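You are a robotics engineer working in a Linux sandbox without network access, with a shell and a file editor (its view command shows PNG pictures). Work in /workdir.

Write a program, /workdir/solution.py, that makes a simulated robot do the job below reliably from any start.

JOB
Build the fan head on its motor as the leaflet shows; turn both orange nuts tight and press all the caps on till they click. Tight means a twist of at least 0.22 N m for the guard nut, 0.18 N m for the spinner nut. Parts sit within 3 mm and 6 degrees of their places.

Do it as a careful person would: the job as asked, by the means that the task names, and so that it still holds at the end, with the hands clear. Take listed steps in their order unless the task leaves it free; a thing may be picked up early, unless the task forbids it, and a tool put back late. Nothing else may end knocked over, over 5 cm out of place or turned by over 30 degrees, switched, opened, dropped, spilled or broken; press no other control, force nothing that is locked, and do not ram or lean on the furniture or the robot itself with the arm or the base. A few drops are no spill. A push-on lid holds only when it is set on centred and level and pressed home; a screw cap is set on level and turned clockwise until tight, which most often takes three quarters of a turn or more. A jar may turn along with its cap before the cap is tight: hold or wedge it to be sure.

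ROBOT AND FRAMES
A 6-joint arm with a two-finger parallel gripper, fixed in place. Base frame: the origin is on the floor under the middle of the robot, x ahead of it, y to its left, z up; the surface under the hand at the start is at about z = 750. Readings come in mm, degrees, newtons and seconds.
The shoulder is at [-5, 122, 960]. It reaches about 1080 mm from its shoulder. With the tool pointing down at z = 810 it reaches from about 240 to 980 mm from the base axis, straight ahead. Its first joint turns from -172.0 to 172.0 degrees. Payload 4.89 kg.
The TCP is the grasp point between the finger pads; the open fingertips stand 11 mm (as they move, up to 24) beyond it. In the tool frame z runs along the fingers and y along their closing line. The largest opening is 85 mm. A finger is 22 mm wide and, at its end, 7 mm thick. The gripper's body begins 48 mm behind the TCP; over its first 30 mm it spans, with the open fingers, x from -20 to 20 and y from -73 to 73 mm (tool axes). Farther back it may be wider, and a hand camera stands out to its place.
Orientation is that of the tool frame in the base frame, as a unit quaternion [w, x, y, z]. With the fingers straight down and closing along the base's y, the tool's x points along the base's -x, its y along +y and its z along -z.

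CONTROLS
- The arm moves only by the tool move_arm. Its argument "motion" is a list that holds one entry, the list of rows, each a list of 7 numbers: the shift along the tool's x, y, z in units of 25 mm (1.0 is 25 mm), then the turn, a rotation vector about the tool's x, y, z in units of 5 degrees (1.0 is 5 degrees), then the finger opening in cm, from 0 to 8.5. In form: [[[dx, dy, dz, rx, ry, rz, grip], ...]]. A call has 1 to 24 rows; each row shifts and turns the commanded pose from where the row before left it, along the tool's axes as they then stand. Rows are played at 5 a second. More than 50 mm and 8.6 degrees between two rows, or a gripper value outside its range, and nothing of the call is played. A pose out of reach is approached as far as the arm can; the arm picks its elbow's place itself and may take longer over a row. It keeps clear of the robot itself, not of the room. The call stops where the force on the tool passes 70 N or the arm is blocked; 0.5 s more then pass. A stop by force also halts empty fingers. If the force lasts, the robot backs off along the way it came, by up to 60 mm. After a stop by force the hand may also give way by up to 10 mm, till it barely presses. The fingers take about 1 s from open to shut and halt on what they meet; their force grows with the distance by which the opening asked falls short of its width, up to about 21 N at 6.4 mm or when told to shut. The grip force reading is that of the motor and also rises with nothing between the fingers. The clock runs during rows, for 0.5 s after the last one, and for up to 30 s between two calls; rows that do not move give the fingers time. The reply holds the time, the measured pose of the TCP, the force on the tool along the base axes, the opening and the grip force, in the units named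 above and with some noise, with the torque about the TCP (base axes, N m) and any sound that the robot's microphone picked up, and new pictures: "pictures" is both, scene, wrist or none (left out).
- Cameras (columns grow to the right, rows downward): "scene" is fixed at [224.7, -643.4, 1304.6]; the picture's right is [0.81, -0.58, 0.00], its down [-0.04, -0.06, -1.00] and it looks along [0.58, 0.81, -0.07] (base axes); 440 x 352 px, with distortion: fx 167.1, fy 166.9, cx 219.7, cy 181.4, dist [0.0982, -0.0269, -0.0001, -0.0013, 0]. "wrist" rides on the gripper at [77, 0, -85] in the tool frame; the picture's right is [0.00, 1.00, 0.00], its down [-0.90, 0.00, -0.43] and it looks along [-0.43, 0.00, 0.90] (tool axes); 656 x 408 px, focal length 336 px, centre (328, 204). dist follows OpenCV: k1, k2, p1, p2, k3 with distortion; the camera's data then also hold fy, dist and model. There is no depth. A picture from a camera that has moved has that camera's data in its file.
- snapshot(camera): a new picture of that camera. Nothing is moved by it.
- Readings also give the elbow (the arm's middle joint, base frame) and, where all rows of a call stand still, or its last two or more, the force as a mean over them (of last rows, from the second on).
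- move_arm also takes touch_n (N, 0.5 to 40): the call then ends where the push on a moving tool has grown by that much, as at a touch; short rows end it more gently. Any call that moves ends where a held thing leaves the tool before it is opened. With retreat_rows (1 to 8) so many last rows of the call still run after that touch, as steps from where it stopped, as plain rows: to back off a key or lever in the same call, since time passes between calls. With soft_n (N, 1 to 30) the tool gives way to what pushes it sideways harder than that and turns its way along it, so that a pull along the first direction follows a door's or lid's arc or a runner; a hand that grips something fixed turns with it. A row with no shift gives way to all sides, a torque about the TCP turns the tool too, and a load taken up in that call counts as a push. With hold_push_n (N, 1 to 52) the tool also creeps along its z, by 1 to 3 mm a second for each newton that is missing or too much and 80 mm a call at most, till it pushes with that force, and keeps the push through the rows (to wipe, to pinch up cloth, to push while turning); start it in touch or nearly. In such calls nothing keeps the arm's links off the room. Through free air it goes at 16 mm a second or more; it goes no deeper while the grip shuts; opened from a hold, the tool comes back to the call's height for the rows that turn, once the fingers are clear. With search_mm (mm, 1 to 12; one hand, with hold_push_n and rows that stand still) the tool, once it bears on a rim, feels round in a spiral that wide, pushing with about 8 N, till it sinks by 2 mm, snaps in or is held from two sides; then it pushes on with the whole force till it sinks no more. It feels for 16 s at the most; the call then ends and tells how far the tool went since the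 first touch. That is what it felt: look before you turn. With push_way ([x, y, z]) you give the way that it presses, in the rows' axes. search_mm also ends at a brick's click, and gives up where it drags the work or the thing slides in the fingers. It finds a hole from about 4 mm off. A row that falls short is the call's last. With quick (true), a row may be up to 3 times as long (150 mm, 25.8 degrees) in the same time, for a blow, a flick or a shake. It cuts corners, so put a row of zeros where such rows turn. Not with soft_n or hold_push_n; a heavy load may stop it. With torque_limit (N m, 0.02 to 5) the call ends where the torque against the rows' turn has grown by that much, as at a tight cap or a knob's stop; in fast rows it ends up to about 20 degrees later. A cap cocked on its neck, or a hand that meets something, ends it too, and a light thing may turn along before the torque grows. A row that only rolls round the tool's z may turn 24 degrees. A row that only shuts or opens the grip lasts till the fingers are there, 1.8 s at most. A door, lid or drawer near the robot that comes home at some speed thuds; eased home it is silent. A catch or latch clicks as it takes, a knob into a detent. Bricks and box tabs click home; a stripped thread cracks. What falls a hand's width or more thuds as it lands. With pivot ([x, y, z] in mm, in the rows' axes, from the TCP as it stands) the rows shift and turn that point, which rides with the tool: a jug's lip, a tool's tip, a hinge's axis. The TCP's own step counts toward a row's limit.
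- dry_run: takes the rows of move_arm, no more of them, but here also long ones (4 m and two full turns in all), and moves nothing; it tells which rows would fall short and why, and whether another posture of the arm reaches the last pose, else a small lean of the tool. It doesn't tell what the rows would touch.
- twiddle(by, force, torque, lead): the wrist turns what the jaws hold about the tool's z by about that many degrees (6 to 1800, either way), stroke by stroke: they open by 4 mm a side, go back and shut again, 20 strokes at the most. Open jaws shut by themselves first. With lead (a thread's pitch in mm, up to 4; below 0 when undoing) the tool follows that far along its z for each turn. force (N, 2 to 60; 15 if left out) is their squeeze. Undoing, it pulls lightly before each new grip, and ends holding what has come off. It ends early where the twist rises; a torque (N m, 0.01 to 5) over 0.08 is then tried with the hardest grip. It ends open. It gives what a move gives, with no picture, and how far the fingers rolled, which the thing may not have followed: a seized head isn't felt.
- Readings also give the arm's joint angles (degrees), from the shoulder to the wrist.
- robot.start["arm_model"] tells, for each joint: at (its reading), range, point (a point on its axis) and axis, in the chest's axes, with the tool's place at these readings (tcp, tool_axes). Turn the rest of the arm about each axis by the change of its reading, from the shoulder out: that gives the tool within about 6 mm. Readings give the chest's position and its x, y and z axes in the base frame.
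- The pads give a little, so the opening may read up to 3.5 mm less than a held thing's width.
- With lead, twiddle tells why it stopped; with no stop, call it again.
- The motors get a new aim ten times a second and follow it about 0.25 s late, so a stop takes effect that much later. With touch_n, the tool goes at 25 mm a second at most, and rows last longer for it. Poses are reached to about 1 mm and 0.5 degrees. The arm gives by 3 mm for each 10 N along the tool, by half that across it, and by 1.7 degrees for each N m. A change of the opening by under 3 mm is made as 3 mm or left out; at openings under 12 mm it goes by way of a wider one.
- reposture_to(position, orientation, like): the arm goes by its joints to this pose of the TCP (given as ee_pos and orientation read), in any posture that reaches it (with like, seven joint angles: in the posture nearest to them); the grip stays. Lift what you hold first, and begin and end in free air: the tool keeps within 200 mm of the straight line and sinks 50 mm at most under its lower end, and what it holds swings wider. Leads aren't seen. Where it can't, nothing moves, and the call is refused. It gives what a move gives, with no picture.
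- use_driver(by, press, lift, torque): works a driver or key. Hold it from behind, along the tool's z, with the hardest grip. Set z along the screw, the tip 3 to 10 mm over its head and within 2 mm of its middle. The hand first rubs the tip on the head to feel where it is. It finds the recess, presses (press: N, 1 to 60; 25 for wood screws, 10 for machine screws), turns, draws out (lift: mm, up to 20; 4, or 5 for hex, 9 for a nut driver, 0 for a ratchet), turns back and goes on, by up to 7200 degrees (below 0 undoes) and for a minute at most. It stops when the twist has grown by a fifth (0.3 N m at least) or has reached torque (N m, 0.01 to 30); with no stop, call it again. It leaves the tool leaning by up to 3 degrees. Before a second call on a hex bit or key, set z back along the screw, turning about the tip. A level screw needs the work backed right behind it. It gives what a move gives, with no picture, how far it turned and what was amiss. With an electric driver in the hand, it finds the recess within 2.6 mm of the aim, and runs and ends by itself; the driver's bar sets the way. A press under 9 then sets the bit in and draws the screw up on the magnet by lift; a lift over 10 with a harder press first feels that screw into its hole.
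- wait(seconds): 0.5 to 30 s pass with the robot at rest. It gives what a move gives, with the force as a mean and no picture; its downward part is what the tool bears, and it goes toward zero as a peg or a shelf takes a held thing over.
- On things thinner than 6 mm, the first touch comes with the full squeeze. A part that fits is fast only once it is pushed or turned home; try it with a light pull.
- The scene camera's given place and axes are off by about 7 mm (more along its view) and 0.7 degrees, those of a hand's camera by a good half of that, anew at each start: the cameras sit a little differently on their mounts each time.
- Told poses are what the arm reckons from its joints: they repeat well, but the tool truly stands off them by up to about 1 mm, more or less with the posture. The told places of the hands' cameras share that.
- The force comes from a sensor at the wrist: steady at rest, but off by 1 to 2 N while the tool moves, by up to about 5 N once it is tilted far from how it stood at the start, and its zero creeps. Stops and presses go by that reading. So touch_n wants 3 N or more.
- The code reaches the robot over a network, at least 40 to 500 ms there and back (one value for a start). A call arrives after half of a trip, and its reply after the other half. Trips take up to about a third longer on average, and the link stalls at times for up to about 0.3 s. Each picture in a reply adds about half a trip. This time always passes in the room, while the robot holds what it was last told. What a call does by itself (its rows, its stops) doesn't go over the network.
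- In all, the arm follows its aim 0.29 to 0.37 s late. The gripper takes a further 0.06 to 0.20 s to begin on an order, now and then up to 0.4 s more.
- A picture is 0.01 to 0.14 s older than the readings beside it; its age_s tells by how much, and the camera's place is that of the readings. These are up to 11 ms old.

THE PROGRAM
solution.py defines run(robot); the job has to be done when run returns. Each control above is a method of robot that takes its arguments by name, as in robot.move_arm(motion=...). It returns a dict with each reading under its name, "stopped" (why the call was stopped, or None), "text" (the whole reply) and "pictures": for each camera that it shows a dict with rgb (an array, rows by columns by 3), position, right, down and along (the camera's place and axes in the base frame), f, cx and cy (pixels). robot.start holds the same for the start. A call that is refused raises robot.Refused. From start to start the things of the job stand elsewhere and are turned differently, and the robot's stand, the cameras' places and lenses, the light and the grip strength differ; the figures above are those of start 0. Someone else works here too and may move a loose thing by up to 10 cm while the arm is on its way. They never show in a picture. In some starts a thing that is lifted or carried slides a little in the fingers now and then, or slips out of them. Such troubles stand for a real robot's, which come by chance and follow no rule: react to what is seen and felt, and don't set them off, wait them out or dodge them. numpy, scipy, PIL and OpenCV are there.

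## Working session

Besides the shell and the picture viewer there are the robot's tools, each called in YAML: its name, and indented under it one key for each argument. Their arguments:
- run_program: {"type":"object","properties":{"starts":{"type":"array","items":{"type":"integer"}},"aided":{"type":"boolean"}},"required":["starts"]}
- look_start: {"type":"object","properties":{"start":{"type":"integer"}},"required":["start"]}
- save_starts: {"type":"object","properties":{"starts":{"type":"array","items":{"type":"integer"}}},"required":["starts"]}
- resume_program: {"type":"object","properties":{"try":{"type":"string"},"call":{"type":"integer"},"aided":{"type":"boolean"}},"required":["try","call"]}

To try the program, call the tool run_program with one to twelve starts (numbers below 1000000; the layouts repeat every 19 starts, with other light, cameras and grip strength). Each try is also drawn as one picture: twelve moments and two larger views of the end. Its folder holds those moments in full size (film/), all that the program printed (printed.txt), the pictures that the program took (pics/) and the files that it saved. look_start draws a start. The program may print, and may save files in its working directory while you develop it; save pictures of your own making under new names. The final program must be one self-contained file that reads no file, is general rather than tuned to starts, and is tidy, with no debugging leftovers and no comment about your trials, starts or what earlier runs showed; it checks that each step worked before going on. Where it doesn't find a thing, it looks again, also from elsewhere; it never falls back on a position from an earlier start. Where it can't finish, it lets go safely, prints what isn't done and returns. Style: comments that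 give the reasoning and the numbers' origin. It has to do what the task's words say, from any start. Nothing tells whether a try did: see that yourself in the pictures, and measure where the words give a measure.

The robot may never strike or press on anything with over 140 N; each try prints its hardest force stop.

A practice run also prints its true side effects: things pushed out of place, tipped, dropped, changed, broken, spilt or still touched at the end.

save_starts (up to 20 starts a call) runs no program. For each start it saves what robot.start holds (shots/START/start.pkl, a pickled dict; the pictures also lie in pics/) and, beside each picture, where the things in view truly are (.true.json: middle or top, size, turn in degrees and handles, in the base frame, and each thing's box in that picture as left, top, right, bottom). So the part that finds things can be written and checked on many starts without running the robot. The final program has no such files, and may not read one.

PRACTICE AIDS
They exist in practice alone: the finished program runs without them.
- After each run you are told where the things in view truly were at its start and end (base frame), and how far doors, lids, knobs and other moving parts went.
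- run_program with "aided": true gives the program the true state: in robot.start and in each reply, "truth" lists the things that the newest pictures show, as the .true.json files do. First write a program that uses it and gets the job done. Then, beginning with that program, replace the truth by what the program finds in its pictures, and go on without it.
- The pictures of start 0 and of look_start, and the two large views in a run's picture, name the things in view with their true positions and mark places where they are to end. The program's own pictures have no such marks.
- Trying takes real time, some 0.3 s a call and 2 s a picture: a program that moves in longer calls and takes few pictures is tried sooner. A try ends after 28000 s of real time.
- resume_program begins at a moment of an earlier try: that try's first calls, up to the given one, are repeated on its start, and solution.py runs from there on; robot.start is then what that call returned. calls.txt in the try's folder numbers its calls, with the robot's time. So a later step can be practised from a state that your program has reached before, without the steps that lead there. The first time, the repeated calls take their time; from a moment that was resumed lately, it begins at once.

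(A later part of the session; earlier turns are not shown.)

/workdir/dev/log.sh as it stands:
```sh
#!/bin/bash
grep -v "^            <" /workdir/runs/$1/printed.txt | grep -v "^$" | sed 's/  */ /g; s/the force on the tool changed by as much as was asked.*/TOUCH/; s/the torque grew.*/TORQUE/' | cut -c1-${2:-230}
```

run_program:
  starts: [2,3,5,7,10,11,12,14,15,16,17]
  aided: true

```text
start 2: the program ran to its end; ended at 1099 s after 382 calls; force stops 0; side effects: none; picture: runs/018_start2/film.png
truly, at the start (base frame, mm): rear guard middle [409.0, 786.0, 784.0], turned -15.0 degrees; guard washer middle [573.0, 728.0, 768.0], turned -45.0 degrees; drive collar middle [463.0, 619.0, 769.0], turned -45.0 degrees; vane hub middle [792.0, 509.0, 766.0], turned -45.0 degrees; fan vane middle [419.0, 553.0, 775.0], turned 45.0 degrees; fan vane middle [468.0, 504.0, 775.0], turned 45.0 degrees; fan vane middle [518.0, 454.0, 775.0], turned 45.0 degrees; fan vane middle [567.0, 405.0, 775.0], turned 45.0 degrees; fan vane middle [617.0, 355.0, 775.0], turned 45.0 degrees; clamp disc middle [735.0, 453.0, 769.0], turned -45.0 degrees; front guard middle [850.0, 345.0, 786.0], turned -15.0 degrees; guard nut middle [545.0, 636.0, 765.0], turned 156.0 degrees; spinner nut middle [665.0, 437.0, 769.0], turned -177.0 degrees; rim cap middle [666.0, 305.0, 765.0], turned -45.0 degrees; rim cap middle [369.0, 602.0, 765.0], turned -45.0 degrees; rim cap middle [672.0, 267.0, 765.0], turned -14.0 degrees
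truly, at the end (base frame, mm): rear guard middle [633.0, 568.0, 874.0], turned -45.0 degrees; vane hub middle [633.0, 569.0, 884.0], turned -51.0 degrees; fan vane middle [584.0, 581.0, 887.0], turned 168.0 degrees; fan vane middle [633.0, 620.0, 887.0], turned 89.0 degrees; fan vane middle [607.0, 527.0, 887.0], turned -121.0 degrees; fan vane middle [663.0, 529.0, 887.0], turned -55.0 degrees; fan vane middle [680.0, 589.0, 887.0], turned 24.0 degrees; clamp disc middle [633.0, 569.0, 894.0], turned -36.0 degrees; front guard middle [633.0, 568.0, 916.0], turned 15.0 degrees; guard nut middle [633.0, 569.0, 861.0], turned 137.0 degrees; rim cap middle [711.0, 490.0, 898.0], turned -29.0 degrees; rim cap middle [662.0, 676.0, 898.0], turned -59.0 degrees; rim cap middle [525.0, 540.0, 898.0], turned 177.0 degrees; rim cap middle [740.0, 597.0, 898.0], turned -32.0 degrees; rim cap middle [555.0, 647.0, 898.0], turned 111.0 degrees; hub cap middle [633.0, 568.0, 944.0], turned -15.0 degrees
                                                                                                                                                                                                                                                                                                                                                                                                                                                                                                                                                                                                                                                                                                                                                                                                                                                                                                                                                                                                                                                                                                                                                                                                                                                                                                                                                                                                                                             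                                                                                                                                                                                                                                                                                                                                                                                                                                                                                                                                                                                                                                                                                                                                                                                                                                                                                                                                                                                                                                  built 20 clicks 7 cpu 73 ['18:inspect none', '32:put down guard nut', '42:put down spinner nut', '218:grasp failed']

start 3: the program ran to its end; ended at 1112 s after 366 calls; force stops 0; side effects: none; picture: runs/018_start3/film.png
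truly, at the start (base frame, mm): rear guard middle [409.0, 716.0, 784.0], turned -15.0 degrees; guard washer middle [573.0, 658.0, 768.0], turned -45.0 degrees; vane hub middle [792.0, 438.0, 766.0], turned -45.0 degrees; fan vane middle [419.0, 482.0, 775.0], turned 45.0 degrees; fan vane middle [468.0, 433.0, 775.0], turned 45.0 degrees; fan vane middle [518.0, 383.0, 775.0], turned 45.0 degrees; fan vane middle [567.0, 334.0, 775.0], turned 45.0 degrees; fan vane middle [617.0, 284.0, 775.0], turned 45.0 degrees; clamp disc middle [735.0, 382.0, 769.0], turned -45.0 degrees; front guard middle [850.0, 274.0, 786.0], turned -15.0 degrees; guard nut middle [513.0, 598.0, 765.0], turned -45.0 degrees; spinner nut middle [684.0, 330.0, 769.0], turned -45.0 degrees; rim cap middle [576.0, 233.0, 757.0], turned 31.0 degrees; rim cap middle [694.0, 180.0, 765.0], turned 90.0 degrees; rim cap middle [730.0, 171.0, 765.0], turned -45.0 degrees; hub cap middle [774.0, 124.0, 769.0], turned -45.0 degrees
truly, at the end (base frame, mm): rear guard middle [633.0, 498.0, 874.0], turned -46.0 degrees; guard washer middle [633.0, 499.0, 852.0], turned -60.0 degrees; vane hub middle [633.0, 499.0, 884.0], turned -47.0 degrees; fan vane middle [666.0, 461.0, 887.0], turned -51.0 degrees; fan vane middle [606.0, 456.0, 887.0], turned -123.0 degrees; fan vane middle [584.0, 510.0, 887.0], turned 167.0 degrees; fan vane middle [626.0, 549.0, 887.0], turned 99.0 degrees; fan vane middle [678.0, 522.0, 887.0], turned 27.0 degrees; clamp disc middle [633.0, 499.0, 894.0], turned -35.0 degrees; front guard middle [633.0, 498.0, 916.0], turned 14.0 degrees; guard nut middle [633.0, 499.0, 861.0], turned -61.0 degrees; rim cap middle [710.0, 418.0, 898.0], turned 121.0 degrees; rim cap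 middle [526.0, 472.0, 898.0], turned -101.0 degrees; rim cap middle [664.0, 605.0, 898.0], turned 135.0 degrees; rim cap middle [557.0, 578.0, 898.0], turned 21.0 degrees; rim cap middle [741.0, 525.0, 898.0], turned -30.0 degrees
                                                                                                                                                                                                                                                                                                                                                                                                                                                                                                                                                                                                                                                                                                                                                                                                                                                                                                                                                                                                                                                                                                                                                                                                                                                                                                                                                                                                                                                                                                                                                                                                                                                                                                                                                                                                                                                                                                                                                                                                                                                                                                                                                                                                                                                        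                                                                                                                                                                                                                                                           built 20 clicks 7 cpu 66 ['96:search drive collar True', '336:put down rim cap']

start 5: the program ran to its end; ended at 1441 s after 434 calls; force stops 0; side effects: none; picture: runs/018_start5/film.png
truly, at the start (base frame, mm): rear guard middle [515.0, 751.0, 784.0], turned -15.0 degrees; vane hub middle [898.0, 474.0, 766.0], turned -45.0 degrees; fan vane middle [525.0, 518.0, 775.0], turned 45.0 degrees; fan vane middle [574.0, 468.0, 775.0], turned 45.0 degrees; fan vane middle [624.0, 419.0, 775.0], turned 45.0 degrees; fan vane middle [673.0, 369.0, 775.0], turned 45.0 degrees; fan vane middle [723.0, 320.0, 775.0], turned 45.0 degrees; clamp disc middle [841.0, 417.0, 769.0], turned -45.0 degrees; front guard middle [956.0, 310.0, 786.0], turned -15.0 degrees; guard nut middle [619.0, 633.0, 765.0], turned -45.0 degrees; spinner nut middle [793.0, 461.0, 769.0], turned -51.0 degrees; rim cap middle [433.0, 500.0, 757.0], turned -55.0 degrees; rim cap middle [355.0, 603.0, 757.0], turned 1.0 degrees; rim cap middle [415.0, 581.0, 765.0], turned 1.0 degrees; hub cap middle [880.0, 159.0, 769.0], turned -45.0 degrees
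truly, at the end (base frame, mm): rear guard middle [739.0, 534.0, 874.0], turned -46.0 degrees; guard washer middle [739.0, 534.0, 852.0], turned -16.0 degrees; vane hub middle [739.0, 534.0, 884.0], turned -46.0 degrees; fan vane middle [718.0, 489.0, 887.0], turned -115.0 degrees; fan vane middle [776.0, 499.0, 887.0], turned -43.0 degrees; fan vane middle [690.0, 544.0, 887.0], turned 167.0 degrees; fan vane middle [734.0, 584.0, 887.0], turned 95.0 degrees; fan vane middle [785.0, 554.0, 887.0], turned 23.0 degrees; clamp disc middle [739.0, 534.0, 894.0], turned -36.0 degrees; front guard middle [738.0, 534.0, 916.0], turned 14.0 degrees; guard nut middle [739.0, 534.0, 861.0], turned -67.0 degrees; rim cap middle [769.0, 641.0, 898.0], turned -104.0 degrees; rim cap middle [662.0, 614.0, 898.0], turned 76.0 degrees; rim cap middle [708.0, 427.0, 898.0], turned 156.0 degrees; rim cap middle [846.0, 560.0, 899.0], turned -29.0 degrees; rim cap middle [815.0, 454.0, 899.0], turned -89.0 degrees
                                                                                                                                                                                                                                                                                                                                                                                                                                                                                                                                                                                                                                                                                                                                                                                                                                                                                                                                                                                                                                                                                                                                                                                                                                                                                                                                                                                                                                        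                                                                                                                                                                                                                                                                                                                                                                                                                                                                                                                                                                                                                                                                                                                                                                                                                                                                                          built 20 clicks 7 cpu 115 ['26:put down spinner nut', '37:put down vane hub', '115:SLIP drive collar row 14:', '125:SLIP drive collar row 15:', '139:search drive collar True', '237:search clamp disc True', '374:SLIP rim cap row 20:', '404:put down rim cap']

start 7: the program ran to its end; ended at 1000 s after 362 calls; force stops 0; side effects: none; picture: runs/018_start7/film.png
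truly, at the start (base frame, mm): rear guard middle [409.0, 786.0, 784.0], turned -15.0 degrees; vane hub middle [759.0, 554.0, 766.0], turned -135.0 degrees; fan vane middle [419.0, 553.0, 775.0], turned 45.0 degrees; fan vane middle [468.0, 504.0, 775.0], turned 45.0 degrees; fan vane middle [518.0, 454.0, 775.0], turned 45.0 degrees; fan vane middle [567.0, 405.0, 775.0], turned 45.0 degrees; fan vane middle [617.0, 355.0, 775.0], turned 45.0 degrees; clamp disc middle [735.0, 453.0, 769.0], turned -45.0 degrees; front guard middle [850.0, 345.0, 786.0], turned -15.0 degrees; guard nut middle [513.0, 668.0, 765.0], turned -45.0 degrees; spinner nut middle [684.0, 401.0, 769.0], turned -45.0 degrees; rim cap middle [699.0, 223.0, 765.0], turned 123.0 degrees; rim cap middle [630.0, 254.0, 757.0], turned 164.0 degrees; rim cap middle [730.0, 242.0, 765.0], turned -45.0 degrees; hub cap middle [774.0, 194.0, 769.0], turned -45.0 degrees
truly, at the end (base frame, mm): rear guard middle [632.0, 569.0, 874.0], turned -45.0 degrees; guard washer middle [633.0, 569.0, 852.0], turned -30.0 degrees; vane hub middle [633.0, 570.0, 884.0], turned -125.0 degrees; fan vane middle [662.0, 528.0, 887.0], turned -57.0 degrees; fan vane middle [681.0, 587.0, 887.0], turned 22.0 degrees; fan vane middle [635.0, 620.0, 887.0], turned 87.0 degrees; fan vane middle [603.0, 530.0, 887.0], turned -129.0 degrees; fan vane middle [585.0, 583.0, 887.0], turned 165.0 degrees; clamp disc middle [633.0, 569.0, 894.0], turned -35.0 degrees; front guard middle [632.0, 570.0, 916.0], turned 15.0 degrees; guard nut middle [633.0, 569.0, 861.0], turned -56.0 degrees; rim cap middle [554.0, 647.0, 898.0], turned -147.0 degrees; rim cap middle [711.0, 491.0, 898.0], turned -160.0 degrees; rim cap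 middle [525.0, 540.0, 898.0], turned 133.0 degrees; rim cap middle [604.0, 462.0, 899.0], turned 82.0 degrees; rim cap middle [740.0, 598.0, 898.0], turned -14.0 degrees
                                                                                                                                                                                                                                                                                                                                                                                                                                                                                                                                                                                                                                                                                                                                                                                                                                                                                                                                                                                                                                                                                                                                                                                                                                                                                                                                                                                                                                                                                                                                                                                                                                                                                                                                                                                                                                                                                                                                                                                                                                                                                                                                                                                                                                                                                                                     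                                                                                                                                                                                             built 20 clicks 7 cpu 63 ['25:put down vane hub', '105:search drive collar True']

start 10: the program ran to its end; ended at 1299 s after 403 calls; force stops 0; side effects: none; picture: runs/018_start10/film.png
truly, at the start (base frame, mm): rear guard middle [444.0, 751.0, 784.0], turned -15.0 degrees; guard washer middle [608.0, 693.0, 768.0], turned -45.0 degrees; vane hub middle [827.0, 474.0, 766.0], turned -45.0 degrees; fan vane middle [454.0, 518.0, 775.0], turned 45.0 degrees; fan vane middle [504.0, 468.0, 775.0], turned 45.0 degrees; fan vane middle [553.0, 419.0, 775.0], turned 45.0 degrees; fan vane middle [603.0, 369.0, 775.0], turned 45.0 degrees; fan vane middle [652.0, 320.0, 775.0], turned 45.0 degrees; clamp disc middle [771.0, 417.0, 769.0], turned -45.0 degrees; front guard middle [885.0, 310.0, 786.0], turned -15.0 degrees; guard nut middle [548.0, 633.0, 765.0], turned -45.0 degrees; spinner nut middle [692.0, 414.0, 769.0], turned -142.0 degrees; rim cap middle [701.0, 270.0, 765.0], turned -45.0 degrees; rim cap middle [687.0, 230.0, 765.0], turned 88.0 degrees; rim cap middle [765.0, 206.0, 765.0], turned -45.0 degrees; hub cap middle [810.0, 159.0, 769.0], turned -45.0 degrees
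truly, at the end (base frame, mm): rear guard middle [644.0, 597.0, 874.0], turned -3.0 degrees; guard washer middle [644.0, 596.0, 852.0], turned 11.0 degrees; vane hub middle [645.0, 597.0, 884.0], turned -8.0 degrees; fan vane middle [611.0, 633.0, 887.0], turned 133.0 degrees; fan vane middle [601.0, 575.0, 887.0], turned -154.0 degrees; fan vane middle [650.0, 547.0, 887.0], turned -88.0 degrees; fan vane middle [667.0, 642.0, 887.0], turned 64.0 degrees; fan vane middle [694.0, 588.0, 887.0], turned -13.0 degrees; clamp disc middle [645.0, 597.0, 894.0], turned 5.0 degrees; front guard middle [643.0, 597.0, 916.0], turned 57.0 degrees; guard nut middle [645.0, 597.0, 861.0], turned -17.0 degrees; spinner nut middle [645.0, 597.0, 908.0], turned -109.0 degrees; rim cap middle [759.0, 588.0, 765.0], turned 22.0 degrees; rim cap middle [785.0, 562.0, 775.0], turned -163.0 degrees; rim cap middle [809.0, 550.0, 765.0], turned 20.0 degrees; rim cap middle [798.0, 562.0, 766.0], turned 48.0 degrees
                                                                                                                                                                                                                                                                                                                                                                                                                                                                                                                                                                                                                                                                                                                                                                                                                                                                                                                                                                                                                                                                                                                                                                                                                                                                                                                                                                                                                                         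                                                                                                                                                                                                                                                                                                                                                                                                                                                                                                                                                                                                                                                                                                                                                                                                                                                                             built 13 clicks 0 cpu 115 ['27:inspect none', '178:search vane True', '209:search clamp disc True', '283:search rim cap False', '291:seat none', '309:seat none', '326:seat none', '344:seat none', '361:seat none', '369:inspect none', '382:inspect none', '399:seat none']

start 11: the program ran to its end; ended at 756 s after 263 calls; force stops 0; side effects: fh vane3 on the floor; picture: runs/018_start11/film.png
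truly, at the start (base frame, mm): rear guard middle [409.0, 645.0, 784.0], turned -15.0 degrees; drive collar middle [463.0, 477.0, 769.0], turned -45.0 degrees; vane hub middle [792.0, 368.0, 766.0], turned -45.0 degrees; fan vane middle [419.0, 412.0, 775.0], turned 45.0 degrees; fan vane middle [468.0, 362.0, 775.0], turned 45.0 degrees; fan vane middle [518.0, 313.0, 775.0], turned 45.0 degrees; fan vane middle [567.0, 263.0, 775.0], turned 45.0 degrees; fan vane middle [617.0, 214.0, 775.0], turned 45.0 degrees; clamp disc middle [735.0, 311.0, 769.0], turned -45.0 degrees; front guard middle [850.0, 204.0, 786.0], turned -15.0 degrees; guard nut middle [531.0, 472.0, 765.0], turned 46.0 degrees; spinner nut middle [651.0, 303.0, 769.0], turned 109.0 degrees; rim cap middle [767.0, -30.0, 757.0], turned -152.0 degrees; rim cap middle [369.0, 461.0, 765.0], turned -45.0 degrees; rim cap middle [695.0, 88.0, 765.0], turned 103.0 degrees; rim cap middle [213.0, 534.0, 757.0], turned 136.0 degrees
truly, at the end (base frame, mm): rear guard middle [632.0, 428.0, 874.0], turned -45.0 degrees; vane hub middle [632.0, 428.0, 884.0], turned -48.0 degrees; fan vane middle [677.0, 450.0, 883.0], turned 28.0 degrees; fan vane middle [664.0, 390.0, 884.0], turned -52.0 degrees; clamp disc middle [735.0, 311.0, 769.0], turned -45.0 degrees; front guard middle [850.0, 204.0, 786.0], turned -15.0 degrees; guard nut middle [633.0, 428.0, 861.0], turned 47.0 degrees; spinner nut middle [696.0, 250.0, 769.0], turned 110.0 degrees; rim cap middle [767.0, -30.0, 757.0], turned -152.0 degrees; rim cap middle [695.0, 88.0, 765.0], turned 103.0 degrees; rim cap middle [730.0, 100.0, 765.0], turned -45.0 degrees; hub cap middle [774.0, 53.0, 769.0], turned -45.0 degrees
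                                                                                                                                                                                                                                                                                                                                                                                                                                                                                                                                                                                                                                                                                                                                                                                                                                                                                                                                                                                                                                                                                                                                                                                                                                                                                                                                                                                                                                                                                                                                                                                                                                                                                                                                                                                                                                                                                                                                                                                                                                                                                                                                                                                                                                                                                                                                                     built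 9 clicks 0 cpu 79 ['23:put down guard nut', '33:put down spinner nut', '63:grasp failed', '164:SLIP vane row 8: ', '184:search vane False', '193:search vane True', '227:inspect none', '262:take:no vane could be found and picked up']

start 12: the program ran to its end; ended at 1117 s after 367 calls; force stops 0; side effects: none; picture: runs/018_start12/film.png
truly, at the start (base frame, mm): rear guard middle [409.0, 645.0, 784.0], turned -15.0 degrees; guard washer middle [573.0, 587.0, 768.0], turned -45.0 degrees; drive collar middle [463.0, 477.0, 769.0], turned -45.0 degrees; vane hub middle [792.0, 368.0, 766.0], turned -45.0 degrees; fan vane middle [419.0, 412.0, 775.0], turned 45.0 degrees; fan vane middle [468.0, 362.0, 775.0], turned 45.0 degrees; fan vane middle [518.0, 313.0, 775.0], turned 45.0 degrees; fan vane middle [567.0, 263.0, 775.0], turned 45.0 degrees; fan vane middle [617.0, 214.0, 775.0], turned 45.0 degrees; clamp disc middle [735.0, 311.0, 769.0], turned -45.0 degrees; front guard middle [850.0, 204.0, 786.0], turned -15.0 degrees; guard nut middle [506.0, 448.0, 765.0], turned -130.0 degrees; spinner nut middle [684.0, 260.0, 769.0], turned -45.0 degrees; rim cap middle [718.0, 20.0, 757.0], turned 89.0 degrees; rim cap middle [603.0, 138.0, 757.0], turned 43.0 degrees; rim cap middle [730.0, 100.0, 765.0], turned -45.0 degrees
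truly, at the end (base frame, mm): rear guard middle [633.0, 428.0, 874.0], turned -45.0 degrees; guard washer middle [633.0, 428.0, 852.0], turned -60.0 degrees; vane hub middle [633.0, 428.0, 884.0], turned -54.0 degrees; fan vane middle [602.0, 389.0, 887.0], turned -129.0 degrees; fan vane middle [584.0, 442.0, 887.0], turned 165.0 degrees; fan vane middle [681.0, 442.0, 887.0], turned 15.0 degrees; fan vane middle [664.0, 389.0, 887.0], turned -51.0 degrees; fan vane middle [635.0, 479.0, 887.0], turned 87.0 degrees; clamp disc middle [634.0, 428.0, 894.0], turned -35.0 degrees; front guard middle [633.0, 429.0, 916.0], turned 15.0 degrees; guard nut middle [633.0, 428.0, 861.0], turned -128.0 degrees; rim cap middle [711.0, 349.0, 898.0], turned 65.0 degrees; rim cap middle [555.0, 507.0, 898.0], turned -58.0 degrees; rim cap middle [604.0, 321.0, 899.0], turned 155.0 degrees; rim cap middle [741.0, 456.0, 898.0], turned -30.0 degrees; rim cap middle [663.0, 535.0, 898.0], turned -60.0 degrees
                                                                                                                                                                                                                                                                                                                                                                                                                                                                                                                                                                                                                                                                                                                                                                                                                                                                                                                                                                                                                                                                                                                                                                                                                                                                                                                                                                                                                                        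                                                                                                                                                                                                                                                                                                                                                                                                                                                                                                                                                                                                                                                                                                                                                                                                                                                                                                                                                                                                                                   built 20 clicks 7 cpu 64 ['19:grasp failed', '21:inspect none', '35:put down guard nut', '113:search drive collar True']

start 14: the program ran to its end; ended at 1069 s after 371 calls; force stops 0; side effects: none; picture: runs/018_start14/film.png
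truly, at the start (base frame, mm): rear guard middle [515.0, 680.0, 784.0], turned -15.0 degrees; guard washer middle [679.0, 622.0, 768.0], turned -45.0 degrees; vane hub middle [898.0, 403.0, 766.0], turned -45.0 degrees; fan vane middle [525.0, 447.0, 775.0], turned 45.0 degrees; fan vane middle [574.0, 398.0, 775.0], turned 45.0 degrees; fan vane middle [624.0, 348.0, 775.0], turned 45.0 degrees; fan vane middle [673.0, 299.0, 775.0], turned 45.0 degrees; fan vane middle [723.0, 249.0, 775.0], turned 45.0 degrees; clamp disc middle [841.0, 346.0, 769.0], turned -45.0 degrees; front guard middle [956.0, 239.0, 786.0], turned -15.0 degrees; guard nut middle [619.0, 562.0, 765.0], turned -45.0 degrees; spinner nut middle [756.0, 322.0, 769.0], turned 110.0 degrees; rim cap middle [772.0, 199.0, 765.0], turned -45.0 degrees; rim cap middle [639.0, 241.0, 757.0], turned -82.0 degrees; rim cap middle [836.0, 136.0, 765.0], turned -45.0 degrees; hub cap middle [880.0, 88.0, 769.0], turned -45.0 degrees
truly, at the end (base frame, mm): rear guard middle [739.0, 463.0, 874.0], turned -45.0 degrees; guard washer middle [738.0, 463.0, 852.0], turned -60.0 degrees; vane hub middle [739.0, 464.0, 884.0], turned -51.0 degrees; fan vane middle [710.0, 423.0, 887.0], turned -127.0 degrees; fan vane middle [739.0, 514.0, 887.0], turned 89.0 degrees; fan vane middle [786.0, 483.0, 887.0], turned 24.0 degrees; fan vane middle [772.0, 425.0, 887.0], turned -48.0 degrees; fan vane middle [690.0, 475.0, 887.0], turned 167.0 degrees; clamp disc middle [739.0, 463.0, 894.0], turned -36.0 degrees; front guard middle [739.0, 464.0, 916.0], turned 15.0 degrees; guard nut middle [739.0, 463.0, 861.0], turned -59.0 degrees; rim cap middle [660.0, 541.0, 898.0], turned -30.0 degrees; rim cap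 middle [817.0, 384.0, 898.0], turned -45.0 degrees; rim cap middle [710.0, 356.0, 898.0], turned -52.0 degrees; rim cap middle [768.0, 570.0, 898.0], turned 162.0 degrees; rim cap middle [846.0, 491.0, 898.0], turned -31.0 degrees
                                                                                                                                                                                                                                                                                                                                                                                                                                                                                                                                                                                                                                                                                                                                                                                                                                                                                                                                                                                                                                                                                                                                                                                                                                                                                                                                                                                                                                                                                                                                                                                                                                                                                                                                                                                                                                                                                                                                                                                                                                                                                                                                                                                                                                                        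                                                                                                                                                                                                                                                                                       built 20 clicks 7 cpu 74 ['23:put down spinner nut']

start 15: the program ran to its end; ended at 1141 s after 359 calls; force stops 0; side effects: none; picture: runs/018_start15/film.png
truly, at the start (base frame, mm): rear guard middle [373.0, 610.0, 784.0], turned -15.0 degrees; guard washer middle [537.0, 552.0, 768.0], turned -45.0 degrees; drive collar middle [428.0, 442.0, 769.0], turned -45.0 degrees; vane hub middle [757.0, 332.0, 766.0], turned -45.0 degrees; fan vane middle [383.0, 376.0, 775.0], turned 45.0 degrees; fan vane middle [433.0, 327.0, 775.0], turned 45.0 degrees; fan vane middle [482.0, 277.0, 775.0], turned 45.0 degrees; fan vane middle [532.0, 228.0, 775.0], turned 45.0 degrees; fan vane middle [581.0, 178.0, 775.0], turned 45.0 degrees; clamp disc middle [700.0, 276.0, 769.0], turned -45.0 degrees; front guard middle [815.0, 168.0, 786.0], turned -15.0 degrees; guard nut middle [477.0, 491.0, 765.0], turned -45.0 degrees; spinner nut middle [648.0, 224.0, 769.0], turned -45.0 degrees; rim cap middle [294.0, 440.0, 765.0], turned 179.0 degrees; rim cap middle [296.0, 372.0, 757.0], turned -149.0 degrees; rim cap middle [272.0, 393.0, 757.0], turned 107.0 degrees
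truly, at the end (base frame, mm): rear guard middle [598.0, 392.0, 874.0], turned -45.0 degrees; guard washer middle [598.0, 392.0, 852.0], turned -59.0 degrees; vane hub middle [598.0, 392.0, 884.0], turned -52.0 degrees; fan vane middle [571.0, 350.0, 887.0], turned -122.0 degrees; fan vane middle [645.0, 411.0, 887.0], turned 23.0 degrees; fan vane middle [599.0, 443.0, 887.0], turned 88.0 degrees; fan vane middle [628.0, 351.0, 887.0], turned -56.0 degrees; fan vane middle [550.0, 405.0, 887.0], turned 167.0 degrees; clamp disc middle [598.0, 392.0, 894.0], turned -36.0 degrees; front guard middle [598.0, 392.0, 916.0], turned 16.0 degrees; guard nut middle [598.0, 392.0, 861.0], turned -57.0 degrees; rim cap middle [626.0, 500.0, 898.0], turned 0.0 degrees; rim cap middle [677.0, 314.0, 898.0], turned 161.0 degrees; rim cap middle [519.0, 470.0, 898.0], turned -90.0 degrees; rim cap middle [705.0, 422.0, 898.0], turned -47.0 degrees; rim cap middle [570.0, 285.0, 898.0], turned 138.0 degrees
                                                                                                                                                                                                                                                                                                                                                                                                                                                                                                                                                                                                                                                                                                                                                                                                                                                                                                                                                                                                                                                                                                                                                                                                                                                                                                                                                                                                                                          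                                                                                                                                                                                                                                                                                                                                                                                                                                                                                                                                                                                                                                                                                                                                                                                                                                                                                                                                                                                                                                                                   built 20 clicks 7 cpu 66 ['93:search drive collar True', '201:search clamp disc True']

start 16: the program ran to its end; ended at 1001 s after 355 calls; force stops 0; side effects: none; picture: runs/018_start16/film.png
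truly, at the start (base frame, mm): rear guard middle [545.0, 666.0, 785.0], turned 44.0 degrees; guard washer middle [679.0, 552.0, 768.0], turned -45.0 degrees; drive collar middle [569.0, 442.0, 769.0], turned -45.0 degrees; vane hub middle [898.0, 332.0, 766.0], turned -45.0 degrees; fan vane middle [525.0, 376.0, 775.0], turned 45.0 degrees; fan vane middle [574.0, 327.0, 775.0], turned 45.0 degrees; fan vane middle [624.0, 277.0, 775.0], turned 45.0 degrees; fan vane middle [673.0, 228.0, 775.0], turned 45.0 degrees; fan vane middle [722.0, 179.0, 773.0], turned 44.0 degrees; clamp disc middle [841.0, 276.0, 769.0], turned -45.0 degrees; front guard middle [956.0, 168.0, 786.0], turned -15.0 degrees; guard nut middle [619.0, 491.0, 765.0], turned -45.0 degrees; spinner nut middle [750.0, 255.0, 769.0], turned -88.0 degrees; rim cap middle [750.0, 59.0, 757.0], turned 86.0 degrees; rim cap middle [337.0, 536.0, 765.0], turned -56.0 degrees; rim cap middle [605.0, 203.0, 757.0], turned 43.0 degrees
truly, at the end (base frame, mm): rear guard middle [739.0, 392.0, 874.0], turned 15.0 degrees; vane hub middle [739.0, 393.0, 884.0], turned -50.0 degrees; fan vane middle [738.0, 443.0, 887.0], turned 90.0 degrees; fan vane middle [787.0, 410.0, 887.0], turned 19.0 degrees; fan vane middle [773.0, 356.0, 887.0], turned -47.0 degrees; fan vane middle [691.0, 407.0, 887.0], turned 162.0 degrees; fan vane middle [712.0, 351.0, 887.0], turned -123.0 degrees; clamp disc middle [739.0, 392.0, 894.0], turned -35.0 degrees; front guard middle [739.0, 391.0, 916.0], turned 15.0 degrees; guard nut middle [739.0, 393.0, 861.0], turned -57.0 degrees; rim cap middle [817.0, 312.0, 899.0], turned 176.0 degrees; rim cap middle [846.0, 420.0, 899.0], turned -101.0 degrees; rim cap middle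 [661.0, 471.0, 899.0], turned -48.0 degrees; rim cap middle [710.0, 285.0, 898.0], turned -12.0 degrees; rim cap middle [768.0, 499.0, 898.0], turned 0.0 degrees; hub cap middle [739.0, 391.0, 944.0], turned -15.0 degrees
                                                                                                                                                                                                                                                                                                                                                                                                                                                                                                                                                                                                                                                                                                                                                                                                                                                                                                                                                                                                                                                                                                                                                                                                                                                                                                                                                                                                                                                                                                                                                                                                                                                                                                                                                                                                                                                                                                                                                                                                                                                                                                                                                                                                                                                                 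                                                                                                                                                                                                                                                      built 20 clicks 7 cpu 60 ['23:put down spinner nut', '190:search vane True']

start 17: the program ran to its end; ended at 28 s after 12 calls; force stops 0; side effects: none; picture: runs/018_start17/film.png
truly, at the start (base frame, mm): rear guard middle [479.0, 716.0, 784.0], turned -15.0 degrees; vane hub middle [863.0, 438.0, 766.0], turned -45.0 degrees; fan vane middle [490.0, 482.0, 775.0], turned 45.0 degrees; fan vane middle [539.0, 433.0, 775.0], turned 45.0 degrees; fan vane middle [589.0, 383.0, 775.0], turned 45.0 degrees; fan vane middle [638.0, 334.0, 775.0], turned 45.0 degrees; fan vane middle [687.0, 284.0, 775.0], turned 45.0 degrees; clamp disc middle [806.0, 382.0, 769.0], turned -45.0 degrees; front guard middle [921.0, 274.0, 786.0], turned -15.0 degrees; guard nut middle [583.0, 597.0, 765.0], turned -45.0 degrees; spinner nut middle [712.0, 371.0, 769.0], turned -137.0 degrees; rim cap middle [736.0, 190.0, 765.0], turned -166.0 degrees; rim cap middle [711.0, 169.0, 757.0], turned -20.0 degrees; rim cap middle [800.0, 171.0, 765.0], turned -45.0 degrees; hub cap middle [845.0, 124.0, 769.0], turned -45.0 degrees
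truly, at the end (base frame, mm): rear guard middle [479.0, 716.0, 784.0], turned -15.0 degrees; drive collar middle [534.0, 548.0, 769.0], turned -45.0 degrees; vane hub middle [863.0, 438.0, 766.0], turned -45.0 degrees; fan vane middle [490.0, 482.0, 775.0], turned 45.0 degrees; fan vane middle [539.0, 433.0, 775.0], turned 45.0 degrees; fan vane middle [588.0, 383.0, 775.0], turned 45.0 degrees; fan vane middle [638.0, 334.0, 775.0], turned 45.0 degrees; fan vane middle [687.0, 284.0, 775.0], turned 45.0 degrees; clamp disc middle [806.0, 382.0, 769.0], turned -45.0 degrees; front guard middle [921.0, 274.0, 786.0], turned -15.0 degrees; guard nut middle [583.0, 597.0, 765.0], turned -45.0 degrees; spinner nut middle [712.0, 371.0, 769.0], turned -137.0 degrees; rim cap middle [404.0, 480.0, 757.0], turned -78.0 degrees; hub cap middle [845.0, 124.0, 769.0], turned -45.0 degrees; motor housing middle [704.0, 499.0, 833.0], turned -45.0 degrees; fan head tray middle [672.0, 467.0, 764.0], turned -45.0 degrees
                                                                                                                                                                                                                                                                                                                                                                                                                                                                                                                                                                                                                                                                                                                                                                                                                                                                                                                                                                                                                                                                                                                                                                                                                                                                                                                                                                                                                          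                                                                                                                                                                                                                                                                                                                                                                                                                                                                                                                                                                                                                                                                                                                                                                                                                                                                                                                                                                                                                                                                                  built -1 clicks 0 cpu 3 ['11:measure_motor:the motor cannot be made out from close by']
```

```bash
cd /workdir; dev/log.sh 018_start17; echo; dev/log.sh 018_start10 200 | head -30; echo ...; dev/log.sh 018_start10 200 | awk '$1>=255' | grep -v TOUCH | head -50
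```

```text
 9 24 [706.7 489.4 173.8] F [0.4, -0.1, 0.2] w 0.0 stopped in row 13: TOUCH
 10 25 [706.6 489.4 173.8] F [0.5, -0.2, -0.4] w 0.0 stopped in row 3: TOUCH
 11 26 !! measure_motor the motor cannot be made out from close by
Stopped: the motor cannot be made out from close by. Not done: finding the motor and the parts, rear guard, guard washer, guard nut, drive collar, vane hub, vanes, clamp disc, spinner nut, front guard, rim caps, hub cap.
 built -1 clicks 0 cpu 3 ['11:measure_motor:the motor cannot be made out from close by']

 9 27 [671.5 532.6 173.6] F [0.3, 0.1, 0.8] w 0.0 stopped in row 13: TOUCH
 10 28 [671.5 532.6 173.6] F [0.1, 0.3, 1.0] w 0.0 stopped in row 3: TOUCH
 11 30 measure_motor => None [668. 533.3 757.8] yaw -45.39 q 0.59 mount [ 72.4 -1.2 -74.9]
 15 42 survey => None 
 15 42 choose => plan cost 0.1 held [ 0. 0. 25.8] w 41.6 ([102.6 -65.5 25.8] yaw 15 lean 0) -> ([170. -80. 25.2] yaw 15 lean 0) 
 17 61 inspect <spinner nut [102.6 -65.5 0. ] yaw 0.0 tilt 0.0 q 0.63 err [ 1.5 0.3 -0.2] tilt 0> => <spinner nut [102.4 -66.8 -0. ] yaw 0.0 tilt 0.0 q 0.70 err [ 0.4 -0.5 -0.2] tilt 0> 
 17 61 choose => plan cost 0.0 held [ 0. 0. 25.8] w 41.6 ([102.4 -66.8 25.8] yaw 15 lean 0) -> ([170. -80. 25.2] yaw 15 lean 0) 
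 20 68 grasp plan cost 0.0 held [ 0.1 0. 25.7] w 41.6 ([102.6 -66.7 25.7] yaw 15 lean 0) -> ([170.2 -79.9 25.1] yaw 15 lean 0) => True w 29.5
 23 76 [169.5 -80.3 25.7] F [0.8, 0.1, 0.9] w 29.5 stopped in row 11: TOUCH
 23 76 lower 12 => True [169.3 -80.4 -0. ] goal [170. -80. -0.6]
 25 80 put_down => None <spinner nut [170. -80. -0.6] yaw -0.0 tilt 0.0 q 0.00 err [ 0.5 -0.9 -0.8] tilt 0>
 25 80 INSTALL rear guard 1 cpu 15
 25 80 choose => plan cost 0.3 held [ 0. -108.7 51.3] w 33.5 ([-405.6 -58.5 51.4] yaw 74 lean 0) -> ([-108.7 0. 141.3] yaw 45 lean 0) 
 27 88 inspect <rear guard [-311.3 -4.4 0.1] yaw 44.4 tilt 0.0 q 0.80 err [10.2 37.8 -0. ] tilt 0 dyaw 0.4> => None 
 31 100 survey 0 => None 
 31 100 choose => plan cost 0.3 held [ 0. 108.7 51.3] w 33.5 ([-185.3 -1.1 51.5] yaw 74 lean 0) -> ([108.7 0. 141.3] yaw 45 lean 0) 
 33 119 inspect <rear guard [-280.2 -53.9 0.1] yaw 43.7 tilt 0.0 q 0.67 err [ 1.8 0.9 -0. ] tilt 0 dyaw -0.3> => <rear guard [-280.6 -55. -0.1] yaw 43.7 tilt 0.4 q 0.68 err [ 0.7 0.3 -0.3] tilt 0 dyaw
 33 119 choose => plan cost 0.2 held [ -0. 108.7 51.3] w 33.5 ([-185.6 -2.5 51.4] yaw 74 lean 0) -> ([108.7 -0. 141.3] yaw 45 lean 0) 
 36 126 grasp plan cost 0.2 held [ 0.8 108.7 51.8] w 33.5 ([-185.7 -2.4 52. ] yaw 73 lean 1) -> ([108.7 0.1 141.9] yaw 44 lean 0) => True w 21.6
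 38 135 check_hold => None moved [-0.3 -0.4 1. ] turned [ 0.1 -0. 0.1] err [ 0.3 0.3 -0.9] tilt 0 dyaw -0.2
 40 141 lower 18 => True [-0.6 1.1 89.7] goal [ 0. 0. 90.]
 43 149 check_seat rear guard => <rear guard [-0.2 0.7 90.1] yaw 14.3 tilt 0.8 q 0.49 err [ 0. -0.1 -0. ] tilt 0 dyaw -0.7> 
 43 149 INSTALL guard washer 2 cpu 27
 43 149 choose => plan cost 1.9 held [ 0. 0. 18.8] w 61 ([-153.6 72.4 27.8] yaw -105 lean 0) -> ([ 0. 0. 111.8] yaw -90 lean 0) 
 45 156 inspect <guard washer [-153.6 72.4 9. ] yaw 0.0 tilt 0.0 q 0.49 err [3.7 0.5 0.3] tilt 0> => <guard washer [-155.6 69.1 9. ] yaw 0.0 tilt 0.0 q 0.51 err [-0. -0.4 0.3] tilt 0> 
 45 156 choose => plan cost 1.2 held [ 0. 0. 18.8] w 61 ([-155.6 69.1 27.8] yaw -105 lean 0) -> ([ 0. 0. 111.8] yaw -90 lean 0) 
 48 164 grasp plan cost 1.2 held [ 0.6 0. 19. ] w 61 ([-155.3 68.5 28. ] yaw -105 lean 0) -> ([ 0.4 -0.5 112. ] yaw -90 lean 0) => True w 49.9
 49 170 check_hold => None moved [-0.4 0. 0.4] turned [0.9 0.8 0. ] err [ 0.9 -1. -1.1] tilt 2
 51 174 lower 15 => True [ 0.3 -0.5 95.3] goal [ 0. 0. 93.]
 53 179 check_seat guard washer => <guard washer [ 0. -0.5 92.6] yaw 14.6 tilt 0.8 q 0.63 err [ 0.7 -1. -0.1] tilt 0> 
...
 257 785 wring 0.01 => 0.35 
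 259 789 check_seat spinner nut => <spinner nut [ -0.1 0.1 138.9] yaw 14.6 tilt 0.1 q 0.70 err [ 0. -0.6 -0.3] tilt 0> 
 261 797 measure_rear_guard => None <rear guard [-1.6 -0.5 90.8] yaw 14.1 tilt 0.3 q 0.49 err [-0.5 -1. 0.6] tilt 0 dyaw 0.1>
 261 797 INSTALL front guard 13 cpu 46
 261 797 choose => plan cost 0.3 held [ 0. 0. 61.2] w 62 ([313. -3. 61.2] yaw 104 lean 0) -> ([ -1.6 -0.5 190.7] yaw 134 lean 0) 
 263 803 inspect <front guard [313. -3. 0.] yaw 44.3 tilt 0.0 q 0.72 err [ 0.7 -1.6 -2.6] tilt 0 dyaw -0.7> => <front guard [311.1 -3. -0.2] yaw 44.6 tilt 0.5 q 0.77 err [-0.5 -0.5 -2.9] tilt 0 dyaw -
 263 803 choose => plan cost 0.2 held [ 0. 0. 61.2] w 62 ([311.6 -3.2 61. ] yaw 105 lean 0) -> ([ -1.6 -0.5 190.7] yaw 134 lean 0) 
 266 811 grasp plan cost 0.2 held [-0.1 0. 62.1] w 62 ([312. -3.2 61.9] yaw 105 lean 1) -> ([ -1.3 -0.3 191.6] yaw 134 lean 0) => True w 49.9
 268 819 check_hold => None moved [ 0.4 0.1 -0.3] turned [-0.2 0.1 0.2] err [ 0.4 -0.8 -2.9] tilt 1 dyaw -0.3
 270 825 lower 13 => True [ -1.5 -0.7 129.9] goal [ -1.6 -0.5 129.5]
 273 831 check_seat front guard => <front guard [ -1.8 -0.6 130.3] yaw 74.4 tilt 0.6 q 0.50 err [ 0.5 -1. -2.3] tilt 0 dyaw -0.6> 
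 273 831 INSTALL rim cap 14 cpu 47
 273 831 choose => plan cost 6.7 held [-6.9 0. 28.5] w 25.6 ([ 301.7 -161.4 29.2] yaw 120 lean 10) -> ([ 55.8 97. 163.2] yaw -165 lean 10) 
 275 841 inspect <rim cap [ 299.9 -160.9 -0. ] yaw 0.0 tilt 0.0 q 0.66 err [-0.9 -0.2 -0.2] tilt 0> => <rim cap [ 300.8 -160.7 -0. ] yaw 0.0 tilt 0.0 q 0.63 err [-0.1 -0.7 -0.2] tilt 0> 
 275 841 choose => plan cost 6.7 held [-6.9 0. 28.5] w 25.6 ([ 302.6 -161.2 29.2] yaw 120 lean 10) -> ([ 55.8 97. 163.2] yaw -165 lean 10) 
 278 849 grasp plan cost 6.7 held [-6.7 0. 28.5] w 25.6 ([ 302.3 -161.1 29.3] yaw 120 lean 10) -> ([ 55.7 96.7 163.3] yaw -165 lean 10) => True w 13.7
 279 853 [201.2 -54.7 91. ] F [-0.2, -0.7, -0.5] w 13.7 out of reach, approached as far as the arm can: row 15 (row 15: joint 6 at its end (1 is at the shoulder); sho
 280 856 check_hold => None moved [0.3 0.1 0.3] turned [ 0. -0.9 -0. ] err [ 0.6 -1.1 -0.3] tilt 4
 282 861 lower 8 => False [ 42.6 94.8 120.9] goal [ 54.9 95.4 134. ]
 283 868 [ 51. 105. 117.9] F [0.8, 0.0, 0.9] w 13.7 the tool went since the first touch: [9.1, -0.2, -26.8] / stopped in row 3: it sank and bears again, or is held from two sides; the commanded pose i
 283 868 search => False [ 50.1 102.7 88.5]
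 284 872 check_hold => None moved [ 0.2 0. -0.3] turned [ 0. -0.1 -0. ] err [ 1.1 -0.8 -0.3] tilt 1
 286 876 lower 8 => True [ 54.7 95.4 132.4] goal [ 54.9 95.4 134. ]
 287 877 [ 55. 96. 161.7] F [0.4, -0.5, 0.3] w 22.3 heard: thud
 289 884 press [774.5 561.2 905.8] => 892.20 
 291 890 check_seat rim cap => None 
 294 900 look_for_fallen => None true [([54.0, 96.0, 7.0], 0)] <rim cap [52.9 94. 0. ] yaw 0.0 tilt 0.0 q 0.52 err [-1.9 -0.3 -0.1] tilt 0>
 294 900 choose => plan cost 6.9 held [ 6.9 0. 28.5] w 25.6 ([ 211.3 -163.5 29.2] yaw -90 lean 10) -> ([ 55.8 97. 163.2] yaw 15 lean 10) 
 296 914 inspect <rim cap [ 210. -162.2 -0. ] yaw 0.0 tilt 0.0 q 0.55 err [-1. -0.1 -0.2] tilt 0> => <rim cap [ 210.3 -161.2 -0. ] yaw 0.0 tilt 0.0 q 0.57 err [-0.1 0.4 -0.2] tilt 0> 
 296 914 choose => plan cost 6.8 held [ 6.9 0. 28.5] w 25.6 ([ 211.9 -162.1 29.2] yaw -75 lean 10) -> ([ 55.8 97. 163.2] yaw 15 lean 10) 
 300 926 grasp plan cost 6.8 held [ 7.6 0. 28.1] w 25.6 ([ 212.3 -162.5 29. ] yaw -75 lean 10) -> ([ 56.2 97.4 163. ] yaw 15 lean 10) => True w 13.2
 302 935 check_hold => None moved [-0.6 0.1 0.4] turned [-0. -1.4 0. ] err [ 0.9 -1.3 -1.1] tilt 1
 304 939 lower 8 => True [ 54.7 94.6 132.2] goal [ 54.9 95.4 134. ]
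 305 940 [ 56. 96.8 161.5] F [-0.1, -0.2, -0.4] w 22.3 heard: thud
 307 947 press [774.5 561.2 905.8] => 892.60 
 309 953 check_seat rim cap => None 
 312 963 look_for_fallen => None true [([26.0, 104.0, 7.0], 88)] <rim cap [ 52.2 181.2 -8. ] yaw 0.0 tilt 0.0 q 0.51 err [73.7 35.4 -8.2] tilt 88>
 312 963 choose => plan cost 7.5 held [ 6.9 0. 28.5] w 25.6 ([ 228. -196.5 29.2] yaw 45 lean 10) -> ([ 55.8 97. 163.2] yaw 15 lean 10) 
 314 975 inspect <rim cap [ 228. -198.3 -0. ] yaw 0.0 tilt 0.0 q 0.58 err [ 1. 1.7 -0.2] tilt 0> => <rim cap [ 228.6 -199.6 0. ] yaw 0.0 tilt 0.0 q 0.62 err [ 0.5 0.4 -0.2] tilt 0> 
 314 975 choose => plan cost 7.4 held [ 6.9 0. 28.5] w 25.6 ([ 228.6 -197.8 29.2] yaw 45 lean 10) -> ([ 55.8 97. 163.2] yaw 15 lean 10) 
 317 983 grasp plan cost 7.4 held [ 7.2 0. 28. ] w 25.6 ([ 228.5 -197.6 28.9] yaw 45 lean 10) -> ([ 55.8 97.1 162.9] yaw 15 lean 10) => True w 13.7
 319 991 check_hold => None moved [-0.2 -0. 0.4] turned [ 0. -0.8 -0. ] err [ 0.5 -0.6 -1.5] tilt 1
 321 995 lower 8 => True [ 54.8 95.7 132. ] goal [ 54.9 95.4 134. ]
 322 997 [ 55.6 97.8 161.3] F [0.2, -0.2, -0.5] w 21.6 heard: thud
 324 1004 press [774.5 561.2 905.8] => 893.20 
 326 1010 check_seat rim cap => None 
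 329 1020 look_for_fallen => None true [([26.0, 104.0, 7.0], 88), ([86.0, 112.0, 7.0], 90)] <rim cap [ 79.3 111.4 7. ] yaw -45.0 tilt 90.0 q 0.58 err [-0.4 -1.2 -0.2] tilt 90>
 329 1020 choose => plan cost 8.2 held [-6.9 -0. 28.5] w 25.6 ([-376.9 -197.4 29.2] yaw 60 lean 10) -> ([ 55.8 97. 163.2] yaw -165 lean 10) 
 331 1034 inspect <rim cap [-377.4 -195.6 0. ] yaw 0.0 tilt 0.0 q 0.50 err [ 2.8 2.5 -0.2] tilt 0> => <rim cap [-377.1 -199.3 -0. ] yaw 0.0 tilt 0.0 q 0.48 err [ 0.3 -0.2 -0.2] tilt 0> 
 331 1034 choose => plan cost 7.8 held [ 6.9 -0. 28.5] w 25.6 ([-377.2 -197.5 29.2] yaw 45 lean 10) -> ([ 55.8 97. 163.2] yaw 15 lean 10) 
```

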